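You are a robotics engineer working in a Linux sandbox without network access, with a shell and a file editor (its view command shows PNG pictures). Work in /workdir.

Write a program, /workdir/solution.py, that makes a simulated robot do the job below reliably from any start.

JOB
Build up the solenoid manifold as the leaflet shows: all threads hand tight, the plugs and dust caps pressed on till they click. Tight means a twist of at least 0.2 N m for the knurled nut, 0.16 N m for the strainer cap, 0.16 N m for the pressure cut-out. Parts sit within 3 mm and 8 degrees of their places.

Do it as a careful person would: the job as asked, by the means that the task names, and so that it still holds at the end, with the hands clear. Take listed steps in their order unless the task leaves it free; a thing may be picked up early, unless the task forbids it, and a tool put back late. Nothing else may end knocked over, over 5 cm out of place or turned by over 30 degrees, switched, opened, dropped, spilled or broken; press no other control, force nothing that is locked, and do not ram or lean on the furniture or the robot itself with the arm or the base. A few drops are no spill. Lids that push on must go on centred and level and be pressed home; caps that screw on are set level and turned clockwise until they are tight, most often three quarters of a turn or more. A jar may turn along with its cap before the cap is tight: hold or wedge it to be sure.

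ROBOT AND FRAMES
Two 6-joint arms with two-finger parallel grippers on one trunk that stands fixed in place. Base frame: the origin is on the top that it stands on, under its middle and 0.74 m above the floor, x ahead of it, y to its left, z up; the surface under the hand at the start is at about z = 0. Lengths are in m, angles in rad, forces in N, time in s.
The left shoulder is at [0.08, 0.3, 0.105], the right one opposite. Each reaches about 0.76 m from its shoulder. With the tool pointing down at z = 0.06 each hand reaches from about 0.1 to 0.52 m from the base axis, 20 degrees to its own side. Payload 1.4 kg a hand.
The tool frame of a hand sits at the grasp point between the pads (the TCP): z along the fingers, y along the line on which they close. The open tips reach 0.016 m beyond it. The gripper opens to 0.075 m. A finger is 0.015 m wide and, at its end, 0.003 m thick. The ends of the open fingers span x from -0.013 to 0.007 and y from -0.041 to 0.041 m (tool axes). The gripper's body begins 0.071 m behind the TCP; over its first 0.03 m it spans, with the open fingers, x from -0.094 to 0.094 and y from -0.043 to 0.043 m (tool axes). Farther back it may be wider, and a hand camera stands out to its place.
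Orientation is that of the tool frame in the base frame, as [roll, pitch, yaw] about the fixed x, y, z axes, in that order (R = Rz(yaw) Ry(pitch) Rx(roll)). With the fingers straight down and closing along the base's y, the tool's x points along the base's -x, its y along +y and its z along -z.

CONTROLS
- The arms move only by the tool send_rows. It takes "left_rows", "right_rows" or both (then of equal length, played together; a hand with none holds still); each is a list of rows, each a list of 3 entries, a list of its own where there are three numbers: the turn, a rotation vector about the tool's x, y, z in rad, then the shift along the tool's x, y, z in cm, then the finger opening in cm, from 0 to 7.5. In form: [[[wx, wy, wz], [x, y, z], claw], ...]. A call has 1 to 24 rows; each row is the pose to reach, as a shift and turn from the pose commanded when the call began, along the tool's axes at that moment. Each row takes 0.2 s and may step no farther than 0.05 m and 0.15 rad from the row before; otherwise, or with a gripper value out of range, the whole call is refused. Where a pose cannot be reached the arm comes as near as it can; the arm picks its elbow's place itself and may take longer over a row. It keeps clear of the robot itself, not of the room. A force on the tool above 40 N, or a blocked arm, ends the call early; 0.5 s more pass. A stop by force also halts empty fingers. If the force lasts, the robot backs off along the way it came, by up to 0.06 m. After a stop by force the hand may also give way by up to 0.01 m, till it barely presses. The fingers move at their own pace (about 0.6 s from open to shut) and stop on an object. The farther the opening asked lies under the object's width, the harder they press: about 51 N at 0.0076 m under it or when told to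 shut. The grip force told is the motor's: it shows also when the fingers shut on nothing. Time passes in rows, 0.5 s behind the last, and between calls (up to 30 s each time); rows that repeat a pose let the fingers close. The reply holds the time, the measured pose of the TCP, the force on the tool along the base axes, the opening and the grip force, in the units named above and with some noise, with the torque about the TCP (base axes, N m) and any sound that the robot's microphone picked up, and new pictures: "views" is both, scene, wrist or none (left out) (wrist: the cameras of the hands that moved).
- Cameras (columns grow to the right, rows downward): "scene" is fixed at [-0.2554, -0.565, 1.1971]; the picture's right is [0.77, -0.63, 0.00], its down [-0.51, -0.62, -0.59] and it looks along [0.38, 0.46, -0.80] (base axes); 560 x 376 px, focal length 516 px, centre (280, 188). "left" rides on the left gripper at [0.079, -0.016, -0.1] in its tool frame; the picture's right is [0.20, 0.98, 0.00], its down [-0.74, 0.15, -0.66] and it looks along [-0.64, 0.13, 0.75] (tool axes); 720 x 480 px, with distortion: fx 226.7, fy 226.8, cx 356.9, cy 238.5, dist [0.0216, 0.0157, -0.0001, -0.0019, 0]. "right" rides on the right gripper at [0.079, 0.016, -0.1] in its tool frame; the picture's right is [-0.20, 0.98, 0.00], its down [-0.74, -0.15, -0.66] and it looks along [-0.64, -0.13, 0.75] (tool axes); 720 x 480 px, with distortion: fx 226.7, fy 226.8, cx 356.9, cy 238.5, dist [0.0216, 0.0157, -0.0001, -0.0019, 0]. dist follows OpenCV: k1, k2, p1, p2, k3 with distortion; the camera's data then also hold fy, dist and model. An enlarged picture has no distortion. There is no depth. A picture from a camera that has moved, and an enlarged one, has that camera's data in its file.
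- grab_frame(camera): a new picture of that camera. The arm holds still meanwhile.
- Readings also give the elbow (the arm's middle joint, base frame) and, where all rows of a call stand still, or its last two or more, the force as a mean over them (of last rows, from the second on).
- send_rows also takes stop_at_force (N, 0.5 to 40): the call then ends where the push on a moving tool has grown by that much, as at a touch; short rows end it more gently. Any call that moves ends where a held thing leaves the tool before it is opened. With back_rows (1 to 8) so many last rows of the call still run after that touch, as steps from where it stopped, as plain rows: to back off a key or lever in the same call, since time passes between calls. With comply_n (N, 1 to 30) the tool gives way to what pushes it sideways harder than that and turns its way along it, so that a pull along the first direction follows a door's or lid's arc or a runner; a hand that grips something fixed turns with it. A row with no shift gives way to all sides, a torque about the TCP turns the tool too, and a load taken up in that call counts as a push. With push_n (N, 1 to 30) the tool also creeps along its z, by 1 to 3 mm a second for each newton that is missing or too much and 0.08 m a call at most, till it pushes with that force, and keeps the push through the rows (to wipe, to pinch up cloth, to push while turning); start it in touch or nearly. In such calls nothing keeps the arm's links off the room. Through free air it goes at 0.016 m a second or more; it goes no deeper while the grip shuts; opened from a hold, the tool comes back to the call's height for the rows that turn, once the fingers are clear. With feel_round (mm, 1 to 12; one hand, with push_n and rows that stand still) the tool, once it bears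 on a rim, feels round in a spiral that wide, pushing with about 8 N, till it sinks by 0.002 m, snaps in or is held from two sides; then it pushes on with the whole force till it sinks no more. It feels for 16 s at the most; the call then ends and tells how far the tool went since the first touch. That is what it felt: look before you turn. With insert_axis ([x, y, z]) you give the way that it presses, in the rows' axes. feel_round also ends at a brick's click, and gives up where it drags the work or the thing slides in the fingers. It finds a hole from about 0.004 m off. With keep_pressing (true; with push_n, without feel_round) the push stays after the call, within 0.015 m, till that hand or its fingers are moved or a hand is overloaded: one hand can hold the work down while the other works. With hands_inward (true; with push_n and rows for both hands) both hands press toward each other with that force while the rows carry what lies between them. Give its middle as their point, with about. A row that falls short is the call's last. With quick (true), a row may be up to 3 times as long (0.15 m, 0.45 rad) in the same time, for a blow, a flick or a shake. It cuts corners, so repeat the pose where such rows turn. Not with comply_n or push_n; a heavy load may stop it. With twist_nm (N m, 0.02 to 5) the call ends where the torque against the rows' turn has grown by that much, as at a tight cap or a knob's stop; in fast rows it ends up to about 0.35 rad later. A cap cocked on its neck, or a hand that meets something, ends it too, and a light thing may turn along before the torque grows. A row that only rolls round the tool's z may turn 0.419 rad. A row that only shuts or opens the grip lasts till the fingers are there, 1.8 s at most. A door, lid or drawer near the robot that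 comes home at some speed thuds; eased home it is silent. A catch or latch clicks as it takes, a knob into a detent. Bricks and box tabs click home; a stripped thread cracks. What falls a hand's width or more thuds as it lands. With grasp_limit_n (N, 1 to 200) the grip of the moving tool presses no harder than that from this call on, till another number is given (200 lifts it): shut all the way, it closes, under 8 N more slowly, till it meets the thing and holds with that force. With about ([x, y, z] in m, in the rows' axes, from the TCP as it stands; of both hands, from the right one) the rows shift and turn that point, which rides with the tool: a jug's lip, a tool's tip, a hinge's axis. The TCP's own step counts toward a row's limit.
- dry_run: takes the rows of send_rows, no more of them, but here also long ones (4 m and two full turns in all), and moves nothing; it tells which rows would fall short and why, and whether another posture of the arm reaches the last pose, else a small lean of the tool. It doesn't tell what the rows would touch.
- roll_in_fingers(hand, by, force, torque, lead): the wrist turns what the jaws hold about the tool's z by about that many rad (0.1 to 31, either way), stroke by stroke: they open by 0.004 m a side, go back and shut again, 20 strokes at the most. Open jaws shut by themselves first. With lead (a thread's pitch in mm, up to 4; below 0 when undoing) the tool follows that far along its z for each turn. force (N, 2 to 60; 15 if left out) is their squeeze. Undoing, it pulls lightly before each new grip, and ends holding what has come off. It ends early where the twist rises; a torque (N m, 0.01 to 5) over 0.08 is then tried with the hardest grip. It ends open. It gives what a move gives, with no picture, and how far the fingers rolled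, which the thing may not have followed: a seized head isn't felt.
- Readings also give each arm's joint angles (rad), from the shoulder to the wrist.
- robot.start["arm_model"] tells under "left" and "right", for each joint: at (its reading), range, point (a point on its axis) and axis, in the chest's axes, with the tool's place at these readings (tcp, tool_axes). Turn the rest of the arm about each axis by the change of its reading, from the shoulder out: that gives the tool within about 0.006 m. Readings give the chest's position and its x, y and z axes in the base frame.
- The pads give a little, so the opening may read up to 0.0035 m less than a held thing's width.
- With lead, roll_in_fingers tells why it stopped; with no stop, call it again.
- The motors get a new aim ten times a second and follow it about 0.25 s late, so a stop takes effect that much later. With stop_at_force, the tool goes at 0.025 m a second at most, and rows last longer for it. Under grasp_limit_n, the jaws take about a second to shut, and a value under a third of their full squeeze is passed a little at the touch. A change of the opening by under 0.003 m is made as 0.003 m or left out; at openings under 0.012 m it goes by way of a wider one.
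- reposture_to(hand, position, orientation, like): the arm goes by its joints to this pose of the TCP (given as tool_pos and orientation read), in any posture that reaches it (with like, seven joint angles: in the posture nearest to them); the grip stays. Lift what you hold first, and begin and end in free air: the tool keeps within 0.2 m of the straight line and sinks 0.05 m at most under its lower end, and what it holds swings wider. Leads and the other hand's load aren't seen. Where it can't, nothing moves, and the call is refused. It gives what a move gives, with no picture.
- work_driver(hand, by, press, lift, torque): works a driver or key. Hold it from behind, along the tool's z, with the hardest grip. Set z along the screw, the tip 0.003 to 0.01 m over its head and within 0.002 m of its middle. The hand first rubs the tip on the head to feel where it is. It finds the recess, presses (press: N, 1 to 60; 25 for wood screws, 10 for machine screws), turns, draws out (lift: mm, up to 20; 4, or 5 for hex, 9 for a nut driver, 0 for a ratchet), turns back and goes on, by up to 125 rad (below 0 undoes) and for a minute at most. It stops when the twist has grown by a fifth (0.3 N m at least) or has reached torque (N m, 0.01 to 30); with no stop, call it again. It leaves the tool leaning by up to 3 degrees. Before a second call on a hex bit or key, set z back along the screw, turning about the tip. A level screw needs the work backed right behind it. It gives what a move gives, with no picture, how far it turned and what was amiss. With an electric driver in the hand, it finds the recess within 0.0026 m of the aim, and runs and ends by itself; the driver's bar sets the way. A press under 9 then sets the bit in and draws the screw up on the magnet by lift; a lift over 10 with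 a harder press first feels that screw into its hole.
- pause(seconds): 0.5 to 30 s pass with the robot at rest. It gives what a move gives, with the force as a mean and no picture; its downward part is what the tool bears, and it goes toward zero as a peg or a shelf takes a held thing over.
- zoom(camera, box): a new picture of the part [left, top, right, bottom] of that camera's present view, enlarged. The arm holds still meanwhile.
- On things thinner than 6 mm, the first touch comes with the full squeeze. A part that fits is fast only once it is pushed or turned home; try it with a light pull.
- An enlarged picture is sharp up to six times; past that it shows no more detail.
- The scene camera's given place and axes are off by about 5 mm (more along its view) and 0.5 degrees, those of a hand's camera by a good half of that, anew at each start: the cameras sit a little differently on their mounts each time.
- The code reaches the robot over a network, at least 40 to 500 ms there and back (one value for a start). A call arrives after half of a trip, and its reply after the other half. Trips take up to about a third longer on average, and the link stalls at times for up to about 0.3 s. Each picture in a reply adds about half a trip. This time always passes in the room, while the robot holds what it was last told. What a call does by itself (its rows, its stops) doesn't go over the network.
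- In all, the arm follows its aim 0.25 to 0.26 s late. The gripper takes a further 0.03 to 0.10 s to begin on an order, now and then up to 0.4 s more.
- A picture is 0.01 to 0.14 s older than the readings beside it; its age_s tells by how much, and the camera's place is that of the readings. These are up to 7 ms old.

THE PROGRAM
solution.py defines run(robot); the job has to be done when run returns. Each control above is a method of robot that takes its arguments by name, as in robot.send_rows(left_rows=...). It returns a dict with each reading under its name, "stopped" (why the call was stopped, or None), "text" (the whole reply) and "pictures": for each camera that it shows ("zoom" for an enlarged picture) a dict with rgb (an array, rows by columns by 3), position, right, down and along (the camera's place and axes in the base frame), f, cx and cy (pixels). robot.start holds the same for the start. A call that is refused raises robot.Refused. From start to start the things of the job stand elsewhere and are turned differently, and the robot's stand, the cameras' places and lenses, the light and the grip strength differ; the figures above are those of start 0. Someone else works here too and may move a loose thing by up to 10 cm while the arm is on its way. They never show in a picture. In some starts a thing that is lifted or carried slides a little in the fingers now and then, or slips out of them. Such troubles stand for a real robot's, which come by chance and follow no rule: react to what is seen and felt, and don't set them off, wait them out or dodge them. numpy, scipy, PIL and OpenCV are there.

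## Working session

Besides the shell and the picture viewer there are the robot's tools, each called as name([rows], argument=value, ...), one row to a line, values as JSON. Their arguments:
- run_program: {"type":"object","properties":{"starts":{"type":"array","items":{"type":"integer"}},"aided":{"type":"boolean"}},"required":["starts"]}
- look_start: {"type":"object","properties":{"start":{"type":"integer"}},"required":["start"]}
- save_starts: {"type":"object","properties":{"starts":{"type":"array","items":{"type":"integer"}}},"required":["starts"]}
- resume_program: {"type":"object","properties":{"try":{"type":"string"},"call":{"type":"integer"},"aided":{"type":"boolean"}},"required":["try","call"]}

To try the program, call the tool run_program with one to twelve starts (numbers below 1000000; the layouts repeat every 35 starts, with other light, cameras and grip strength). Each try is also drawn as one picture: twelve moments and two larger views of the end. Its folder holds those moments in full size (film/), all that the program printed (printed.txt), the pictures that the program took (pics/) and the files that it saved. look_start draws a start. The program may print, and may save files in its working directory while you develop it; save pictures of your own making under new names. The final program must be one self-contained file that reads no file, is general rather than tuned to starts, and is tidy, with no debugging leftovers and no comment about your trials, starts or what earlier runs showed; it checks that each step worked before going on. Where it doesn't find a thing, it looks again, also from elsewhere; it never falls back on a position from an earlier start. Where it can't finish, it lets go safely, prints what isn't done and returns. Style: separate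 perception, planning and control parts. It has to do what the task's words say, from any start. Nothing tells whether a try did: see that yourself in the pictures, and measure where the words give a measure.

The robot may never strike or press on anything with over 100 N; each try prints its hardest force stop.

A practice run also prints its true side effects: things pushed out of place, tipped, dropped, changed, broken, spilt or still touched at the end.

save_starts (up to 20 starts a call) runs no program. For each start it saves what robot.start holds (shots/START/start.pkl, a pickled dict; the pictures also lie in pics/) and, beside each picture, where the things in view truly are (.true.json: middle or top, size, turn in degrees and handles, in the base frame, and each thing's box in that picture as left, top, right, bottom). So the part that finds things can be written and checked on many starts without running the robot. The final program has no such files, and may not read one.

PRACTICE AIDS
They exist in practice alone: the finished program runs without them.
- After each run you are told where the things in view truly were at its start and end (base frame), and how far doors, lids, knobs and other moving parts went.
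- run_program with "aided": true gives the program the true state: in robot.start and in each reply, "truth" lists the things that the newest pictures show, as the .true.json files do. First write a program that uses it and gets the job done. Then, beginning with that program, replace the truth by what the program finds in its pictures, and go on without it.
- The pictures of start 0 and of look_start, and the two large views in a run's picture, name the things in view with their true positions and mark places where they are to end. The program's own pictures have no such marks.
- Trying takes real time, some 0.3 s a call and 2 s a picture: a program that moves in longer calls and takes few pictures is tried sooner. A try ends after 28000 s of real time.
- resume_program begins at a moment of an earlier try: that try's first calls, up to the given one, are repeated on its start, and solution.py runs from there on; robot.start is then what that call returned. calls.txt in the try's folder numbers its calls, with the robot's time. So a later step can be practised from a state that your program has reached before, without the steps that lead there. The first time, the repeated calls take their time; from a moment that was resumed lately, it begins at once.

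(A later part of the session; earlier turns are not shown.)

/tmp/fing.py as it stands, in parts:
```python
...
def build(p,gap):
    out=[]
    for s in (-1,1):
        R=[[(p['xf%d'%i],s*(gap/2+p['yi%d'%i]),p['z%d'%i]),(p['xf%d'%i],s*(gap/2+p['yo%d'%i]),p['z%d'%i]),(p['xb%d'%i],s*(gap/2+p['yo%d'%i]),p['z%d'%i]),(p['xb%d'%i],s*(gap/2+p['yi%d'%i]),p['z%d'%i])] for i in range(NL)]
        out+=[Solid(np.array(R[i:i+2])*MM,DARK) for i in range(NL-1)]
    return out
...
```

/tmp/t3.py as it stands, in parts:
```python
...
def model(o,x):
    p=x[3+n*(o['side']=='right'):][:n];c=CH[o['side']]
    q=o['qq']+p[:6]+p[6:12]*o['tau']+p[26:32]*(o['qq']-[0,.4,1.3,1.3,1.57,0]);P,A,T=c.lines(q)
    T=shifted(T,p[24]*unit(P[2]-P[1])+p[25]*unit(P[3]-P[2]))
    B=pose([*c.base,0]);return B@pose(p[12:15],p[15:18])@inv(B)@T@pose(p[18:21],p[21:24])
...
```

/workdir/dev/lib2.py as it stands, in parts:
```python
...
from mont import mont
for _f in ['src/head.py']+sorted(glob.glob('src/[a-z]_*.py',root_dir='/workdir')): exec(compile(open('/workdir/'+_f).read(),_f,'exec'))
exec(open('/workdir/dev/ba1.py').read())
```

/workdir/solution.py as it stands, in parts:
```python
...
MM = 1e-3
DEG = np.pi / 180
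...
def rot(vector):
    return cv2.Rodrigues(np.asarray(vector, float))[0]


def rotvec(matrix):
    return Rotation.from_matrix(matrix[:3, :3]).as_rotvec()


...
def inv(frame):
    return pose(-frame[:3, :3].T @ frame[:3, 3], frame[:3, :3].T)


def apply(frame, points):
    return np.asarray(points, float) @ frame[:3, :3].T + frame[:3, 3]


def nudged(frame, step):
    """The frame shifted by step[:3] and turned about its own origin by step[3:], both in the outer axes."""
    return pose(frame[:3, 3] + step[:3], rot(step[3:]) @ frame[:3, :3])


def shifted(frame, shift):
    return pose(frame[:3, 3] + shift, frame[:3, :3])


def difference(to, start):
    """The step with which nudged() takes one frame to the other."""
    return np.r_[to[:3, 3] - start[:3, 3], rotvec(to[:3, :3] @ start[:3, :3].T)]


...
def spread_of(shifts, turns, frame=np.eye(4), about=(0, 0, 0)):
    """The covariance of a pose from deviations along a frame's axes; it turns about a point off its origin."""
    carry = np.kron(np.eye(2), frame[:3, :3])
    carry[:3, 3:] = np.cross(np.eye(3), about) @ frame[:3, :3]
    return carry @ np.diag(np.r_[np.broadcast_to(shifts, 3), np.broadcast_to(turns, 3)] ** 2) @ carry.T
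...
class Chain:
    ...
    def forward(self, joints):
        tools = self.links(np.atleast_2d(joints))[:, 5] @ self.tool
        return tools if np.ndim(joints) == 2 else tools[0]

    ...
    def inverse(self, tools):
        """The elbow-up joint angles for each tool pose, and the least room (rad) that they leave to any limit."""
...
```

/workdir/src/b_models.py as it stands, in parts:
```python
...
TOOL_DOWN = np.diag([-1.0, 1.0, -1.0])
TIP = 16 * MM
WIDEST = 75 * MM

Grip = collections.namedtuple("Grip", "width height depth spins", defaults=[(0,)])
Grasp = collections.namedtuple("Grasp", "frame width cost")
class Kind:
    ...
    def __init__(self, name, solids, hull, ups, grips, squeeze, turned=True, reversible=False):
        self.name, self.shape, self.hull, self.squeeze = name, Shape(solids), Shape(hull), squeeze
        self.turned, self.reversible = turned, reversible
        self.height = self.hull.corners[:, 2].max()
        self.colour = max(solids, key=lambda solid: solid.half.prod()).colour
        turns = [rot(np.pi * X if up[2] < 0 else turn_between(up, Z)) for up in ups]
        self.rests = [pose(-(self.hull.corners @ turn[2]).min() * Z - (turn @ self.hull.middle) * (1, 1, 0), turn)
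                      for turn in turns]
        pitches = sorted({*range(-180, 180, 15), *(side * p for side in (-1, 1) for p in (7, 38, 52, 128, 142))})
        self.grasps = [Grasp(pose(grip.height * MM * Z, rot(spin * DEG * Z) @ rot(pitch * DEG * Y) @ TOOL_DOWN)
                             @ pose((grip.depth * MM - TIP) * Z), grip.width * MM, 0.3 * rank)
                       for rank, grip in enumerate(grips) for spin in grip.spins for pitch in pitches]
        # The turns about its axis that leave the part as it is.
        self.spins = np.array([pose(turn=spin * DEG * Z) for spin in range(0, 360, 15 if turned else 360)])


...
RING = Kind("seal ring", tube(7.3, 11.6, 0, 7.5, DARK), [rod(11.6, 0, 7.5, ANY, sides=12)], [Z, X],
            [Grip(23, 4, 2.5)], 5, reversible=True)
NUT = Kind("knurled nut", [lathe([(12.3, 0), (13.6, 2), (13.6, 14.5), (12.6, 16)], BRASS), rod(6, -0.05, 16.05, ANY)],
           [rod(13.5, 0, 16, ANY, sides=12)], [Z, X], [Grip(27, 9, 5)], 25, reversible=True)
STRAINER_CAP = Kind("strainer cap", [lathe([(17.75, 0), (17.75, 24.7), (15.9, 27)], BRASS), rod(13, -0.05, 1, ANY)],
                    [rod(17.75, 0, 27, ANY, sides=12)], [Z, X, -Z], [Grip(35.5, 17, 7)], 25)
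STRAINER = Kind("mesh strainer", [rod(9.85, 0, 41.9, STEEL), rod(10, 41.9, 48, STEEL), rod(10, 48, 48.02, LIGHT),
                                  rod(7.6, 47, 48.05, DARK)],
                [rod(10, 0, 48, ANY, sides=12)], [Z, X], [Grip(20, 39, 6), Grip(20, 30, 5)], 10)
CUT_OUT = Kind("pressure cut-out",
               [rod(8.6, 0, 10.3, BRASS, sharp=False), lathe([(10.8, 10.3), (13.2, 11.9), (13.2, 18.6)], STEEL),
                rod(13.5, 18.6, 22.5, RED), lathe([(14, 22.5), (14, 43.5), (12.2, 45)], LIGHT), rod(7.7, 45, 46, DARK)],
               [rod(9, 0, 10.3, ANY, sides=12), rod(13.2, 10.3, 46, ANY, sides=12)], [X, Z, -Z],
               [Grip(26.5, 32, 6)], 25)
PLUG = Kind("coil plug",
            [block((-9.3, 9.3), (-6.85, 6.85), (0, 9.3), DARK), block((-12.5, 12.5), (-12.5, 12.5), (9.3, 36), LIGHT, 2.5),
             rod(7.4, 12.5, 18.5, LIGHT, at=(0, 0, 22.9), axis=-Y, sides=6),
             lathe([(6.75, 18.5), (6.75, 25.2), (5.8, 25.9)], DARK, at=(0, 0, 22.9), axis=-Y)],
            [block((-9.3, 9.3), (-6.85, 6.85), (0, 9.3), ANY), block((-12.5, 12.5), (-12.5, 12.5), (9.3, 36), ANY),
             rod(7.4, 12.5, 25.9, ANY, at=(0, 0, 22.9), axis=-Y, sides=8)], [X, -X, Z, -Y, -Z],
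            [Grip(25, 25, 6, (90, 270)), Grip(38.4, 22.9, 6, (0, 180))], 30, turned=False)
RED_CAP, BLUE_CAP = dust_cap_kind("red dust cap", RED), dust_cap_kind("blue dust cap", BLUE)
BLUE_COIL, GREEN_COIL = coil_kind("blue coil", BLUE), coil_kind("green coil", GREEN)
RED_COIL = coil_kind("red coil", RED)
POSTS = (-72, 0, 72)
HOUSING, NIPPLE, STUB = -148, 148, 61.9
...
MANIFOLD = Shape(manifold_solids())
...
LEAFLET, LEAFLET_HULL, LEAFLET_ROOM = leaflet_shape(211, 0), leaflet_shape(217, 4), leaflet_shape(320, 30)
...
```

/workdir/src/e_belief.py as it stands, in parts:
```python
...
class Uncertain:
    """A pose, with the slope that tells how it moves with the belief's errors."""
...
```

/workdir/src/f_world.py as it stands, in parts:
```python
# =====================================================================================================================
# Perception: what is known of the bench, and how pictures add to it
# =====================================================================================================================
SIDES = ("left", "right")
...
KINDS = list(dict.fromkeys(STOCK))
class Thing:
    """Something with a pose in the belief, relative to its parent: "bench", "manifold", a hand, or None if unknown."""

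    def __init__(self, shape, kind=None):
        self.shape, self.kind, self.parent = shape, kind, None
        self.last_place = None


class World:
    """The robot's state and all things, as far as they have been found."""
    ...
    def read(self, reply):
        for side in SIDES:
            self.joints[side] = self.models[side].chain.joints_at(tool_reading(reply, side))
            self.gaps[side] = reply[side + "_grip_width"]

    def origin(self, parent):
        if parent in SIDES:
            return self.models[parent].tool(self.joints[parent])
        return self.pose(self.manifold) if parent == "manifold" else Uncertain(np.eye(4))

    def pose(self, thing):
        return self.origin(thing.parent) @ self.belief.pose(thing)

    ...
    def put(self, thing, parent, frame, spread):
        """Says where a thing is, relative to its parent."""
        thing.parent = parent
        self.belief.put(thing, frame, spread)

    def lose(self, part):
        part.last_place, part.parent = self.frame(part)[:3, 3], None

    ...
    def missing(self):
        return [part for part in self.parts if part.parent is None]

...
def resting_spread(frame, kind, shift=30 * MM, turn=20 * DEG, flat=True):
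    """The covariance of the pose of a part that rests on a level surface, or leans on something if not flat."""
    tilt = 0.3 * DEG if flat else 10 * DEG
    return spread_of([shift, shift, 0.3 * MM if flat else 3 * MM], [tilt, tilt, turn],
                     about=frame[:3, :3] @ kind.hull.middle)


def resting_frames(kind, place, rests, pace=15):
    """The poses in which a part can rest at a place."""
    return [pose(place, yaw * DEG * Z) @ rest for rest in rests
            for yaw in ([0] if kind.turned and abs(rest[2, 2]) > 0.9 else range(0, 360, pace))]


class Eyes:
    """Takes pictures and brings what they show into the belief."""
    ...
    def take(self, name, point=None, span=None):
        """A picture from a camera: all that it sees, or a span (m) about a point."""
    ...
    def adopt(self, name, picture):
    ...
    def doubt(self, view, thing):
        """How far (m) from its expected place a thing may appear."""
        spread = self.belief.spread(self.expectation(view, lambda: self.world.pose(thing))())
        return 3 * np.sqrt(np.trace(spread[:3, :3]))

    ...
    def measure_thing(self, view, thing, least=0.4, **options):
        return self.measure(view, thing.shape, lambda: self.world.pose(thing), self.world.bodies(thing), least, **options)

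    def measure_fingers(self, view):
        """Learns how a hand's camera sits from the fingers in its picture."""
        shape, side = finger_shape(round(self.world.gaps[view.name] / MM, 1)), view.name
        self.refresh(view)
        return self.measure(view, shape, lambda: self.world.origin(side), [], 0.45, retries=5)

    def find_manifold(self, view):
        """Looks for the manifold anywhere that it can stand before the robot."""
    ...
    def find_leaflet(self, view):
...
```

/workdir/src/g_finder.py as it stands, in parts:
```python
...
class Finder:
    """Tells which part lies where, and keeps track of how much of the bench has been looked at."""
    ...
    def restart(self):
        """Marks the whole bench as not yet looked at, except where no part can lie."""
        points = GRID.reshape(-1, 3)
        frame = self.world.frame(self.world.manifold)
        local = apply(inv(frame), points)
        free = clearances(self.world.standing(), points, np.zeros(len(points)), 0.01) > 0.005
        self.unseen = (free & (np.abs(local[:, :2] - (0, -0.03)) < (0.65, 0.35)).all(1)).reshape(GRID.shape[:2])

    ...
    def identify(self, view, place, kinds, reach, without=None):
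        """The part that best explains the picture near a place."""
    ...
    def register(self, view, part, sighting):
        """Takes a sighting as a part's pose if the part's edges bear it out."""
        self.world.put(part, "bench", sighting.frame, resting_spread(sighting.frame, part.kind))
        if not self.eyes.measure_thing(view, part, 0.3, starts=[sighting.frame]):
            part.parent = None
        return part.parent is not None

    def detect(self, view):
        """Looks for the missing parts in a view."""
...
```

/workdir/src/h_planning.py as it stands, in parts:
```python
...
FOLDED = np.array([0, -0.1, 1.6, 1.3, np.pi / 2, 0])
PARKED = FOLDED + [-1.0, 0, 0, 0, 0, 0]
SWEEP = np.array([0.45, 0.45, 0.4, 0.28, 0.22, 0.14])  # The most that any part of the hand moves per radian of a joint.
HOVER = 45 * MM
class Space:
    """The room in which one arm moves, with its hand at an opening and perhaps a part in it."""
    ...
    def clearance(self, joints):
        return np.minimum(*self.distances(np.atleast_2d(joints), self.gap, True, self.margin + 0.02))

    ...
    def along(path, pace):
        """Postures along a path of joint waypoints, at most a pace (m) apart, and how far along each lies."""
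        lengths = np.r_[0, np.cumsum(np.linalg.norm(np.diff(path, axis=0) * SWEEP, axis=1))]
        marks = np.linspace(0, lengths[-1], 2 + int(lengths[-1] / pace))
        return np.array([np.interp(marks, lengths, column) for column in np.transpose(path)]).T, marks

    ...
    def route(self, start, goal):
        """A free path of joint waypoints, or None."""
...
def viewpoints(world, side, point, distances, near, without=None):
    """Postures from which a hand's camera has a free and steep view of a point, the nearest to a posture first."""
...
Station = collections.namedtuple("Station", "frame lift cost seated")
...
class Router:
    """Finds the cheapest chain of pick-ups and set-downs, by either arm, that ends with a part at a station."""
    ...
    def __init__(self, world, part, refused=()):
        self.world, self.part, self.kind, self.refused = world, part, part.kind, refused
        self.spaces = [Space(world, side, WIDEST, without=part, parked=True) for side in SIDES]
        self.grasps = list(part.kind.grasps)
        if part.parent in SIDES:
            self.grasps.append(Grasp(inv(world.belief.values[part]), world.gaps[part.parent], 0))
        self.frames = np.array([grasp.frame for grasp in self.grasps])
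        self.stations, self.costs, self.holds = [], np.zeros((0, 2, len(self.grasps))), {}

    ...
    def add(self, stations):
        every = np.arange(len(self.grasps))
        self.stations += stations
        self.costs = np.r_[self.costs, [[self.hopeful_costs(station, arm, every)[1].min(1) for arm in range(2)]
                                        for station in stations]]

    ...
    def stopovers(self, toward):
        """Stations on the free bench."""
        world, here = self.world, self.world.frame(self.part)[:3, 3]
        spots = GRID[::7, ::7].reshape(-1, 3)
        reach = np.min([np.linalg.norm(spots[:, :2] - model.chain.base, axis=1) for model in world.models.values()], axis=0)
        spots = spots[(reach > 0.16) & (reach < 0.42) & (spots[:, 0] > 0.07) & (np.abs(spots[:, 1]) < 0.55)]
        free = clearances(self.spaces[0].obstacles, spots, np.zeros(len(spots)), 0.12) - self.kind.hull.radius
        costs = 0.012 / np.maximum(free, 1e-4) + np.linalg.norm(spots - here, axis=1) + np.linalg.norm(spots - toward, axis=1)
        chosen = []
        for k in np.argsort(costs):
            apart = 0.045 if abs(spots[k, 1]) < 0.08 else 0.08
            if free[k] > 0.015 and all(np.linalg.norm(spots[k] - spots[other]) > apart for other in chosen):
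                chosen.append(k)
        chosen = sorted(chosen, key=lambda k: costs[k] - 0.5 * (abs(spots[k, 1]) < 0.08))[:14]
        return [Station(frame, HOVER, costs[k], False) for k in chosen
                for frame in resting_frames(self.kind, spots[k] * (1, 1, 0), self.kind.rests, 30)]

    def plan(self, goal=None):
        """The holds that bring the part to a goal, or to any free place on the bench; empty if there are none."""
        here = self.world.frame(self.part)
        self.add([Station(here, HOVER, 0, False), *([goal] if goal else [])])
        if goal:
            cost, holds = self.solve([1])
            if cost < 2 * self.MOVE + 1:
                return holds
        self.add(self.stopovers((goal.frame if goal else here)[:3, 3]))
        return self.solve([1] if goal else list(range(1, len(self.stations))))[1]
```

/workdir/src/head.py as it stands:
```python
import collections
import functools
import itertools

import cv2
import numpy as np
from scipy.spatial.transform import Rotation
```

```bash
cd /workdir; python3 - <<'E'
s=open('/workdir/src/b_models.py').read()
s=s.replace('"width height depth spins", defaults=[(0,)])','"width height depth spins aside", defaults=[(0,), 0])')
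s=s.replace("pose(grip.height * MM * Z, rot(spin * DEG * Z) @ rot(pitch * DEG * Y) @ TOOL_DOWN)\n                             @ pose(","pose(np.array([0, grip.aside, grip.height]) * MM, spin * DEG * Z)\n                             @ pose(turn=rot(pitch * DEG * Y) @ TOOL_DOWN) @ pose(")
s=s.replace("Grip(38.4, 22.9, 6, (0, 180))","Grip(38.4, 22.9, 6, (0, 180), -6.7)")
open('/workdir/src/b_models.py','w').write(s)
s=open('/workdir/src/f_world.py').read()
s=s.replace('''    def lose(self, part):''','''    def attach(self, part, side, intended):
        """Notes a grasp that was meant to hold a part at a pose in the hand; the pads centre and square it."""
        deviation = self.origin(side).inverse() @ self.pose(part) @ Uncertain(inv(intended))
        free = np.array([1, 0, 1, 0, 1, 0])
        held = Uncertain(nudged(np.eye(4), free * difference(deviation.frame, np.eye(4))),
                         free[:, None] * deviation.slope) @ Uncertain(intended)
        part.parent = side
        self.belief.put(part, held.frame, grip_spread(held.frame, 0.7 * MM, 2 * DEG), held.slope)

    def lose(self, part):''')
s=s.replace('''def resting_frames(''','''def grip_spread(frame, shift, turn):
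    """The covariance of the pose of a part in the hand, which can slide and swivel between the pads."""
    return spread_of([shift, 0.15 * MM, shift], [0.5 * DEG, turn, 0.5 * DEG], about=TIP / 2 * Z - frame[:3, 3])


def resting_frames(''')
open('/workdir/src/f_world.py','w').write(s)
s=open('/workdir/src/g_finder.py').read()
s+='''
    def confirm(self, view, part):
        """Finds a part on the bench again near where it is thought to be."""
        middle = apply(self.world.frame(part), part.shape.middle)
        found = self.identify(view, middle, [part.kind], np.clip(self.eyes.doubt(view, part), 0.012, 0.03), part)
        self.eyes.remark(view, middle, found)
        if found.quality < 0.5 or found.shown < 0.4 or found.gain < 80:
            return False
        return self.eyes.measure_thing(view, part, 0.45, starts=[None, found.frame]) or self.register(view, part, found)

    def confirm_held(self, view, part):
        """Measures how a part sits in the hand, also if it has slid there."""
        if self.eyes.measure_thing(view, part, 0.55):
            return True
        frame = self.world.belief.values[part]
        self.world.put(part, part.parent, frame, grip_spread(frame, 4 * MM, 8 * DEG))
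        return self.eyes.measure_thing(view, part, 0.45, retries=8)
'''
open('/workdir/src/g_finder.py','w').write(s)
s=open('/workdir/src/h_planning.py').read()
s=s.replace('''            costs[level] = np.where(room > 0.015, 0.02 / np.abs(room), np.inf) + 0.1 * np.abs(joints[:, 5]) + \\
                (tilt / ((20 if station.seated else 60) * DEG)) ** 2 + 30 * tools[level][:, 2, 1] ** 2
''','''            way = np.linalg.norm((joints - self.world.joints[model.side]) * SWEEP, axis=1)
            costs[level] = (np.where(room > 0.015, 0.02 / np.abs(room), np.inf) + 0.1 * np.abs(joints[:, 5])
                            + (tilt / ((20 if station.seated else 60) * DEG)) ** 2 + 30 * tools[level][:, 2, 1] ** 2
                            + np.minimum(way, 0.3) * (3 if station is self.here else 0.5))
''')
s=s.replace('''        self.frames = np.array(''','''        self.here = Station(world.frame(part), HOVER, 0, False)
        self.frames = np.array(''')
s=s.replace('''        here = self.world.frame(self.part)
        self.add([Station(here, HOVER, 0, False), *([goal] if goal else [])])''','''        self.add([self.here, *([goal] if goal else [])])''')
s=s.replace("self.stopovers((goal.frame if goal else here)[:3, 3])","self.stopovers((goal or self.here).frame[:3, 3])")
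s=s.replace("world, here = self.world, self.world.frame(self.part)[:3, 3]","world, here = self.world, self.here.frame[:3, 3]")
s=s.replace("if cost < 2 * self.MOVE + 1:","if cost < 2 * self.MOVE + 2 - self.MOVE * (self.part.parent in SIDES):")
open('/workdir/src/h_planning.py','w').write(s)
E
cat > src/i_control.py <<'E'
# =====================================================================================================================
# Control: moving one arm
# =====================================================================================================================


class Trouble(Exception):
    """Something went otherwise than planned."""


class Arm:
    """Moves an arm in true poses, making up for its errors and for the friction that holds its joints back."""

    LAG = np.array([4.5, 4.5, 4.5, 7, 4.5, 4.5]) * 1e-3

    def __init__(self, robot, world, side):
        self.robot, self.world, self.side, self.model = robot, world, side, world.models[side]
        self.command, self.sense, self.opening = self.joints, np.zeros(6), WIDEST

    @property
    def joints(self):
        return self.world.joints[self.side]

    @property
    def tool(self):
        return self.model.tool(self.joints).frame

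    @property
    def gap(self):
        return self.world.gaps[self.side]

    def joints_for(self, tools):
        joints, room = self.model.inverse(np.reshape(tools, (-1, 4, 4)))
        if room.min() < 0.003:
            raise Trouble("a pose is out of reach")
        return joints

    def send(self, commands, **options):
        """Plays rows of joint commands; gives the reply. A stop that was not asked for is trouble."""
        chain = self.model.chain
        commands = np.clip(commands, chain.limits[:, 0] + 0.002, chain.limits[:, 1] - 0.002)
        for rows in np.array_split(commands, 1 + (len(commands) - 1) // 23):
            steps = inv(chain.forward(self.command)) @ chain.forward(rows)
            entries = [[rotvec(step).tolist(), (100 * step[:3, 3]).tolist(), 100 * float(self.opening)] for step in steps]
            reply = self.robot.send_rows(**{self.side + "_rows": entries}, **options)
            self.world.read(reply)
            self.command, short = rows[-1], "out of reach" in reply["text"]
            if reply["stopped"] or short or "push_n" in options:
                self.command, self.sense = self.joints, np.zeros(6)
            if reply["stopped"] or short:
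                if options.keys().isdisjoint({"stop_at_force", "twist_nm", "push_n"}):
                    raise Trouble(reply["stopped"] or "the arm fell short")
                break
        return reply

    def rows_along(self, postures, paces):
        """Picks rows from close postures so that each step is allowed and moves the hand by about its pace (m)."""
        tools = self.model.chain.forward(postures)
        shifts = np.linalg.norm(np.diff(tools[:, :3, 3], axis=0), axis=1)
        turns = Rotation.from_matrix(tools[1:, :3, :3] @ tools[:-1, :3, :3].transpose(0, 2, 1)).magnitude()
        efforts = np.max([shifts / 0.042, turns / 0.13, (shifts + 0.1 * turns) / paces], axis=0)
        efforts = np.r_[0, np.cumsum(efforts + 1e-9)]
        marks = np.linspace(0, efforts[-1], 2 + int(efforts[-1]))[1:]
        return np.array([np.interp(marks, efforts, column) for column in postures.T]).T

    def travel(self, goal, opening=None):
        """Goes to a posture along a free path, the slower the nearer it comes to anything."""
        wide = self.gap if opening is None else max(self.gap, opening)
        space = Space(self.world, self.side, wide)
        path = space.route(self.joints, goal)
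        if path is None:
            raise Trouble("there is no free way")
        postures, marks = space.along(path, 0.004)
        last = goal - postures[np.searchsorted(marks, marks[-1] - 0.03)]
        sense = np.where(np.abs(last) > self.LAG, np.sign(last), 0)
        room = np.interp(marks, marks[::4], space.clearance(postures[::4]))
        postures += np.linspace(self.command - self.joints, sense * self.LAG, len(postures))
        self.opening, self.sense = self.opening if opening is None else opening, sense
        self.send(self.rows_along(postures, np.clip(1.5 * room[1:], 0.012, 0.07)))

    def glide(self, tool, pace=0.012, rests=0, **options):
        """Moves the tool along a straight line to a true pose."""
        start = self.tool
        way = difference(tool, start)
        postures = self.joints_for([nudged(start, share * way) for share in np.linspace(0, 1, 12)[1:]])
        change = postures[-1] - self.joints
        moving = np.abs(change) * SWEEP > 0.2 * MM
        sense = np.where(moving, np.sign(change), self.sense)
        lead = self.command - self.joints + 0.75 * self.LAG * (sense - self.sense)
        self.sense = sense
        rows = self.rows_along(np.r_[[self.command], np.where(moving, postures, self.joints) + lead], pace)
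        return self.send(np.r_[rows, rows[[-1] * rests]], **options)

    def settle(self, tool, within, pace=0.012):
        """Glides to a true pose and corrects until the tool is there to within a distance (m)."""
        for _ in range(4):
            self.glide(tool, pace)
            miss = difference(tool, self.tool)
            if np.linalg.norm(miss * [1, 1, 0.6, 0.04, 0.04, 0.02]) < within:
                break

    def stay(self, rows=1, **options):
        return self.send(self.command[None].repeat(rows, 0), **options)

    def grip(self, force):
        self.opening = 0
        return self.stay(2, grasp_limit_n=force)

    def release(self, opening):
        self.opening = min(opening, WIDEST)
        return self.stay(1)
E
cat > src/j_job.py <<'E'
# =====================================================================================================================
# The job
# =====================================================================================================================

# A part's place on the manifold, the height of its foot where it first meets its seat, and how it goes on.
Step = collections.namedtuple("Step", "kind place mouth method")
STEPS = [Step(STRAINER, (HOUSING, 0, 58), 86, "slide"),
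         Step(RED_CAP, (HOUSING, STUB, 52), 65.5, "press"), Step(BLUE_CAP, (NIPPLE, STUB, 52), 65.5, "press"),
         Step(STRAINER_CAP, (HOUSING, 0, 73), 86, "screw"), Step(CUT_OUT, (NIPPLE, 0, 63), 74, "screw"),
         *[Step(RING, (x, 0, 49), 105.5, "slide") for x in POSTS],
         *[Step(kind, (x, 0, 56), 105.5, "slide") for kind, x in zip((BLUE_COIL, GREEN_COIL, RED_COIL), POSTS)],
         *[Step(NUT, (x, 0, 96), 105.5, "screw") for x in POSTS],
         *[Step(PLUG, (x, -39, 66.4), 77, "press") for x in POSTS]]


class Job:
    def __init__(self, robot):
        self.robot, self.world = robot, World(robot.start)
        self.eyes = Eyes(robot, self.world)
        self.finder = Finder(self.eyes)
        self.arms = {side: Arm(robot, self.world, side) for side in SIDES}

    def park(self, side):
        if np.abs(self.arms[side].joints - PARKED).max() > 0.1:
            self.arms[side].travel(PARKED)

    def arm(self, side):
        """An arm to work with, once the other is out of its way."""
        self.park(SIDES[side == "left"])
        return self.arms[side]

    def look_from_near(self, side, point, distances, near, without=None):
        """Brings a hand's camera to where it sees a point; tells whether there is such a place."""
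        arm = self.arm(side)
        for joints in itertools.islice(viewpoints(self.world, side, point, distances, near, without), 4):
            with contextlib.suppress(Trouble):
                arm.travel(joints)
                return True
        return False

    def calibrate(self, side):
        world, eyes = self.world, self.eyes
        for x, distances, roll in ((0, (0.2, 0.25, 0.3), 0), (-0.06, (0.1, 0.15, 0.2, 0.3), 1.2),
                                   (0.06, (0.1, 0.15, 0.2, 0.3), -1.2)):
            point = apply(world.frame(world.manifold), (x, 0, 0.04))
            near = np.r_[self.arms[side].joints[0], FOLDED[1:5], roll]
            if self.look_from_near(side, point, distances, near, world.manifold):
                view = eyes.take(side)
                eyes.measure_fingers(view)
                eyes.measure_thing(view, world.manifold, retries=10)

    def survey(self):
        for row, column in itertools.product(range(3), repeat=2):
            size = self.eyes.lenses["scene"].size / 3
            box = [float(edge) for edge in (*(size * (column, row)), *(size * (column + 1, row + 1)))]
            self.finder.detect(self.eyes.adopt("scene", self.robot.zoom(camera="scene", box=box)["pictures"]["zoom"]))

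    def prepare(self):
        world, eyes = self.world, self.eyes
        view = eyes.adopt("scene", self.robot.start["pictures"]["scene"])
        eyes.find_manifold(view) and eyes.find_leaflet(view)
        for side in SIDES:
            self.park(side)
        view = eyes.take("scene")
        world.leaflet.parent or eyes.find_leaflet(view)
        eyes.measure_thing(eyes.take("scene", world.frame(world.manifold)[:3, 3], 0.5), world.manifold)
        for side in SIDES:
            self.calibrate(side)
            self.park(side)
        self.finder.restart()
        self.survey()

    def seat(self, step):
        return self.world.frame(self.world.manifold) @ pose(np.array(step.place) * MM)

    def inspect(self, part, hold):
        """Looks at a part on the bench from close by, with the hand that is to take it."""
        arm, middle = self.arm(hold.side), apply(self.world.frame(part), part.shape.middle)
        hover = arm.joints_for(shifted(hold.tool, HOVER * Z))[0]
        if hold.tool[2, 0] > -0.3:
            arm.travel(hover, max(hold.opening, min(hold.width + 0.03, WIDEST)))
        else:
            self.look_from_near(hold.side, middle, (0.06, 0.09), hover, part)
        if not self.finder.confirm(self.eyes.take(hold.side, middle, 0.14), part):
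            raise Trouble(f"the {part.kind.name} is not where it was")

    def pick(self, part, hold):
        arm, intended = self.arm(hold.side), inv(hold.tool) @ hold.station.frame
        hover = shifted(hold.tool, HOVER * Z)
        if np.linalg.norm((arm.joints_for(hover)[0] - arm.joints) * SWEEP) > 0.02:
            arm.travel(arm.joints_for(hover)[0], hold.opening)
            self.eyes.measure_thing(self.eyes.take(hold.side, apply(self.world.frame(part), part.shape.middle), 0.14), part)
        tool = self.world.frame(part) @ inv(intended)
        arm.opening = hold.opening
        arm.settle(shifted(tool, 0.7 * HOVER * Z), 1.5 * MM)
        arm.settle(tool, 1.2 * MM)
        arm.grip(part.kind.squeeze)
        if abs(arm.gap - hold.width + 1 * MM) > 4 * MM:
            arm.release(hold.opening)
            arm.glide(hover)
            raise Trouble(f"the {part.kind.name} was not gripped well")
        self.world.attach(part, hold.side, intended)
        arm.glide(shifted(arm.tool, HOVER * Z))

    def carry(self, part, hold):
        """Takes a held part to above a station and measures how it sits in the hand."""
        arm = self.arm(hold.side)
        arm.travel(arm.joints_for(shifted(hold.tool, hold.station.lift * Z))[0])
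        if hold.station.seated:
            self.eyes.measure_thing(self.eyes.take(hold.side), self.world.manifold)
        view = self.eyes.take(hold.side, apply(self.world.frame(part), part.shape.middle), 0.14)
        if not self.finder.confirm_held(view, part):
            print("held part not confirmed")
        return arm

    def set_down(self, part, hold):
        spun = hold.tool @ self.world.belief.values[part]
        arm = self.carry(part, hold)
        tool = spun @ inv(self.world.belief.values[part])
        arm.settle(shifted(tool, 5 * MM * Z), 1.2 * MM)
        arm.glide(shifted(tool, -0.5 * MM * Z), 0.003)
        arm.release(hold.opening)
        self.world.put(part, "bench", hold.station.frame, resting_spread(hold.station.frame, part.kind, 3 * MM, 5 * DEG))
        arm.glide(shifted(arm.tool, HOVER * Z))

    def fit_on(self, part, hold, step):
        spin = inv(hold.station.frame) @ hold.tool @ self.world.belief.values[part]
        arm = self.carry(part, hold)
        tool = self.seat(step) @ spin @ inv(self.world.belief.values[part])
        travel = (step.mouth - step.place[2]) * MM
        arm.settle(shifted(tool, (travel + 3 * MM) * Z), 0.5 * MM, 0.004)
        self.experiment(arm, part, step, tool, travel)
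        arm.release(hold.opening)
        self.world.put(part, "manifold", pose(np.array(step.place) * MM), spread_of([1 * MM, 1 * MM, 8 * MM], 2 * DEG))
        arm.glide(shifted(tool, hold.station.lift * Z))
        self.eyes.measure_thing(self.eyes.take(hold.side), self.world.manifold)
        self.eyes.measure_thing(self.eyes.take(hold.side, apply(self.world.frame(part), part.shape.middle), 0.14), part, retries=6)
        print("seated", part.kind.name, (self.world.belief.values[part][:3, 3] / MM).round(1))

    def do(self, step):
        world = self.world
        goal = Station(self.seat(step), (step.mouth - step.place[2] + 10) * MM, 0, True)
        part = min((part for part in world.parts if part.kind is step.kind and part.parent == "bench"),
                   key=lambda part: np.linalg.norm(world.frame(part)[:3, 3] - goal.frame[:3, 3]))
        while part.parent != "manifold":
            holds = Router(world, part).plan(goal._replace(frame=self.seat(step)))
            if not holds:
                raise Trouble("no plan")
            if part.parent == "bench":
                self.inspect(part, holds[0])
                self.pick(part, Router(world, part).plan(goal._replace(frame=self.seat(step)))[0])
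            elif holds[0].station.seated:
                self.fit_on(part, holds[0], step)
            else:
                self.set_down(part, holds[0])
E
sed -i 's/^import collections$/import collections\nimport contextlib/' src/head.py
cat > dev/logging_layer.py <<'E'

# ---- development logging ----
import pickle, time, traceback, builtins, os
np.set_printoptions(precision=4, suppress=True, linewidth=200)
_LOG = open("log.txt", "w", buffering=1)
_REC = []
def say(*a): _LOG.write(" ".join(str(x) for x in a) + "\n")
def print(*a, **k): say("##", *a); builtins.print(*a, **k)
def mmdeg(d): return " ".join("%.1f" % a for a in np.r_[d[:3] / MM, d[3:] / DEG])
def name_of(shape):
    return next((k.name for k in KINDS if k.shape is shape), "manifold" if shape is MANIFOLD else "leaflet" if shape is LEAFLET else "fingers")
class Spy:
    def __init__(s, robot): s.r, s.start, s.n, s.clock, s.truth = robot, robot.start, 0, 0, {}
    def __getattr__(s, name):
        f = getattr(s.r, name)
        if name == "Refused": return f
        def call(**kw):
            r = f(**kw); s.n += 1; s.clock = r.get("clock", s.clock)
            _REC.append((name, kw, {k: v for k, v in r.items() if k != "pictures"},
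                         {c: {k: v for k, v in p.items() if k != "rgb"} for c, p in (r.get("pictures") or {}).items()}))
            side = "left" if "left_rows" in kw or kw.get("hand") == "left" else "right"
            if name not in ("zoom", "grab_frame", "dry_run"):
                extra = [l for l in r["text"].split("\n") if l.strip() and not l.lstrip().startswith(("left_", "right_", "clock", "chest"))]
                say("[%d %.0fs]" % (s.n, s.clock), name[:4], side[0], len(kw.get(side + "_rows", [])), {k: v for k, v in kw.items() if "rows" not in k} or "",
                    "gap %.1f" % (r[side + "_grip_width"] * 1000), "g", r[side + "_finger_force"], "F", r[side + "_contact_force"], "T", r[side + "_torque"], r["stopped"] or "", " / ".join(extra)[:400])
            else: say("[%d]" % s.n, name, kw.get("camera"))
            return r
        return call
def _note(self, view, shape, best, step, surprise):
    say("    fit", view.name, name_of(shape), "q%.2f n%d s%.1f |" % (best.quality, best.count, surprise), mmdeg(step))
    _FITS.append(dict(call=view.call, camera=view.camera, wood=view.wood, shape=name_of(shape), frame=best.frame, quality=best.quality, surprise=surprise, joints=view.joints, name=view.name,
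        information=best.information, gaps=dict(self.world.gaps), all_joints=dict(self.world.joints), tools={s: self.world.origin(s).frame for s in SIDES},
        things=[(name_of(t.shape), t.parent, self.world.frame(t)) for t in (self.world.manifold, self.world.leaflet, *self.world.parts) if t.parent]))
_FITS = []
Eyes.note = _note
Eyes.remark = lambda self, view, place, f: say("    cand", (place[:2] * 1000).round(), f.kind.name, "up", f.frame[2, :3].round() + 0, "g%.0f q%.2f sh%.2f" % (f.gain, f.quality, f.shown))
def _wrap(cls, name, before=None, after=None):
    f = getattr(cls, name)
    def g(self, *a, **k):
        if before: before(self, *a, **k)
        t = time.process_time(); r = f(self, *a, **k)
        if after: after(self, r, time.process_time() - t, *a, **k)
        return r
    setattr(cls, name, g)
_wrap(Eyes, "adopt", after=lambda self, r, t, *a, **k: setattr(r, "call", self.robot.n))
_wrap(Arm, "glide", after=lambda self, r, t, tool, *a, **k: say("    miss", mmdeg(difference(self.tool, tool))))
_wrap(Arm, "travel", after=lambda self, r, t, goal, *a, **k: say("    arrive", ((self.joints - goal) * 1000).round(), self.sense, "cpu %.1f" % t))
_wrap(Router, "plan", after=lambda self, H, t, *a, **k: say("  plan", self.kind.name, "cpu %.1f" % t, " | ".join("%s(%.3f %.3f) t%d o%.0f c%.1f" % (h.side[0], *h.tool[:2, 3], np.arccos(-h.tool[2, 2].clip(-1, 1)) / DEG * np.sign(h.tool[2, 0]), (h.opening - h.width) * 500, h.cost) for h in H)))
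for _n in ("inspect", "pick", "set_down", "fit_on"):
    _wrap(Job, _n, before=lambda self, part, *a, _n=_n, **k: say("==", _n, part.kind.name, (self.world.frame(part)[:3, 3] * 1000).round(1)))
def dump(job):
    say("cpu total", time.process_time())
    for t in (job.world.manifold, *job.world.parts):
        if t.parent: say("thing", name_of(t.shape), t.parent, (apply(job.world.frame(t), t.kind.hull.middle if t.kind else (0, 0, 0)) * 1000).round(1), (rotvec(job.world.frame(t)) / DEG).round(1))
    pickle.dump(dict(start=job.robot.start, calls=_REC, fits=_FITS), open("rec.pkl", "wb"))
E
cat > dev/exp1.py <<'E'

def experiment(self, arm, part, step, tool, travel):
    self.eyes.take(arm.side, apply(self.world.frame(part), part.shape.middle), 0.1)
    h = lambda: say("    height over seat", mmdeg(difference(arm.tool, tool)))
    axis = (arm.tool[:3, :3].T @ -Z).tolist()
    if step.method == "slide":
        arm.glide(shifted(tool, (travel - 6 * MM) * Z), 0.004, stop_at_force=8); h()
        arm.glide(shifted(tool, 2 * MM * Z), 0.005, stop_at_force=8); h()
    elif step.method == "press":
        arm.stay(10, push_n=25, feel_round=3, insert_axis=axis); h()
    else:
        arm.stay(6, push_n=5); h()
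        r = self.robot.roll_in_fingers(hand=arm.side, by=15, force=15, torque=0.3, lead=1.5)
        self.world.read(r); arm.command = arm.joints; arm.opening = arm.gap; h()
    self.eyes.take(arm.side, apply(self.world.frame(part), part.shape.middle), 0.1)
Job.experiment = experiment
def run(robot):
    job = Job(Spy(robot))
    try:
        job.prepare()
        print("missing", [p.kind.name for p in job.world.missing()])
        for step in STEPS:
            try: job.do(step)
            except Exception:
                print(traceback.format_exc()[-300:]); say(traceback.format_exc())
                if any(job.world.held(s) for s in SIDES): break
    except Exception: print(traceback.format_exc())
    dump(job)
E
cat > build.sh <<'E'
#!/bin/bash
# usage: build.sh [dev files...]  -> solution.py
cd /workdir
python3 - "$@" <<'P'
import sys,glob
parts=[open(f).read().strip('\n') for f in ['src/head.py']+sorted(glob.glob('src/[a-z]_*.py'))+sys.argv[1:]]
open('solution.py','w').write('\n\n\n'.join(parts).replace('Rotation\n\n\n# ===','Rotation\n\n# ===')+'\n')
P
python3 -m py_compile solution.py && wc -l solution.py
E
chmod +x build.sh; ./build.sh dev/logging_layer.py dev/exp1.py
```

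```text
1838 solution.py
```

run_program(starts=[0])

```text
start 0: the program ran to its end; ended at 482 s after 318 calls; force stops 0; side effects: none; picture: runs/012_start0/film.png
truly, at the start (base frame, m): seal ring middle [0.221, 0.168, 0.004], turned 94.0 degrees; valve coil middle [0.174, 0.244, 0.02], turned -83.0 degrees; seal ring middle [0.328, 0.429, 0.004], turned 26.0 degrees; valve coil middle [0.252, 0.263, 0.02], turned 174.0 degrees; seal ring middle [0.377, 0.496, 0.004], turned 117.0 degrees; valve coil middle [0.451, 0.272, 0.02], turned -176.0 degrees; mesh strainer middle [0.502, 0.408, 0.024], turned 157.0 degrees; knurled nut middle [0.087, 0.135, 0.008], turned 127.0 degrees; coil plug middle [0.244, 0.093, 0.013], turned -1.0 degrees; knurled nut middle [0.145, 0.039, 0.008], turned -115.0 degrees; coil plug middle [0.357, 0.045, 0.021], turned 24.0 degrees; knurled nut middle [0.457, 0.031, 0.008], turned 108.0 degrees; coil plug middle [0.181, -0.092, 0.013], turned 8.0 degrees; strainer cap middle [0.275, 0.642, 0.014], turned -152.0 degrees; pressure cut-out middle [0.227, -0.3, 0.013], turned -18.0 degrees; dust cap middle [0.458, 0.095, 0.008], turned -158.0 degrees
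truly, at the end (base frame, m): valve coil middle [0.321, 0.241, 0.089], turned -97.0 degrees; seal ring middle [0.329, 0.167, 0.052], turned -3.0 degrees; valve coil middle [0.313, 0.169, 0.076], turned -96.0 degrees; seal ring middle [0.321, 0.096, 0.052], turned 86.0 degrees; valve coil middle [0.467, 0.272, 0.02], turned -155.0 degrees; mesh strainer middle [0.346, 0.314, 0.076], turned 130.0 degrees; knurled nut middle [0.087, 0.135, 0.008], turned 127.0 degrees; coil plug middle [0.244, 0.093, 0.013], turned -1.0 degrees; knurled nut middle [0.145, 0.039, 0.008], turned -115.0 degrees; coil plug middle [0.357, 0.045, 0.021], turned 24.0 degrees; knurled nut middle [0.457, 0.031, 0.008], turned 108.0 degrees; coil plug middle [0.181, -0.092, 0.013], turned 8.0 degrees; strainer cap middle [0.275, 0.642, 0.014], turned -152.0 degrees; pressure cut-out middle [0.313, 0.02, 0.091], turned -86.0 degrees; dust cap middle [0.421, 0.31, 0.019], turned -87.0 degrees; dust cap middle [-0.011, -0.108, 0.008], turned 52.0 degrees
missing ['strainer cap']
seated mesh strainer [-148.3   -0.4   52.1]
seated red dust cap [-148.    61.9   52. ]
^^^^^^^^^^^^^^^^^^^^^^^^^^^^^^^^^^^
  File "solution.py", line 1795, in g
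    t = time.process_time(); r = f(self, *a, **k)
                                 ~^^^^^^^^^^^^^^^
  File "solution.py", line 1557, in travel
    raise Trouble("there is no free way")
<run_path>.Trouble: there is no free way

         ~~~~~~^^^^^^
  File "solution.py", line 1741, in do
    part = min((part for part in world.parts if part.kind is step.kind and part.parent == "bench"),
               key=lambda part: np.linalg.norm(world.frame(part)[:3, 3] - goal.frame[:3, 3]))
ValueError: min() iterable argument is empty

held part not confirmed
held part not confirmed
seated pressure cut-out [148.5   0.3  69.4]
held part not confirmed
held part not confirmed
seated seal ring [-72.   0.  49.]
seated seal ring [ 0.1 -2.  53.6]
seated seal ring [71.8 -2.2 54.1]
seated blue coil [-72.   0.  56.]
seated green coil [ 0.   0.1 55.9]
 ~~~~~~~~~^^^^^^^^^^^^^^^^^^^^^^^^^^^^^^^^^^^^^^^^^^^^^^^^^^^^^^^^^^^^^^^^^
  File "solution.py", line 1537, in send
    raise Trouble(reply["stopped"] or "the arm fell short")
<run_path>.Trouble: stopped in row 4 (left hand): the held thing left the tool; the commanded pose is now the measured one
```

```bash
cd /workdir; ls; wc -l src/*.py dev/*.py; ls runs/012_start0; cat build.sh
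```

```text
__pycache__
build.sh
dev
pics
runs
shots
solution.py
src
start0
tools
   218 src/a_geometry.py
   210 src/b_models.py
    79 src/c_kinematics.py
   232 src/d_vision.py
   129 src/e_belief.py
   245 src/f_world.py
   102 src/g_finder.py
   246 src/h_planning.py
     9 src/head.py
   110 src/i_control.py
   155 src/j_job.py
    70 dev/ba.py
    48 dev/ba1.py
     3 dev/col0.py
   302 dev/collect_survey.py
    41 dev/common0.py
    50 dev/common1.py
     7 dev/err0.py
    28 dev/exp1.py
    43 dev/kin0.py
     6 dev/lib0.py
     6 dev/lib1.py
     5 dev/lib2.py
    55 dev/logging_layer.py
    27 dev/man0.py
    45 dev/man1.py
    27 dev/parts0.py
    18 dev/parts1.py
    89 dev/vis0.py
  2605 total
calls.txt
film
film.png
log.txt
pics
printed.txt
rec.pkl
solution.py
#!/bin/bash
# usage: build.sh [dev files...]  -> solution.py
cd /workdir
python3 - "$@" <<'P'
import sys,glob
parts=[open(f).read().strip('\n') for f in ['src/head.py']+sorted(glob.glob('src/[a-z]_*.py'))+sys.argv[1:]]
open('solution.py','w').write('\n\n\n'.join(parts).replace('Rotation\n\n\n# ===','Rotation\n\n# ===')+'\n')
P
python3 -m py_compile solution.py && wc -l solution.py
```

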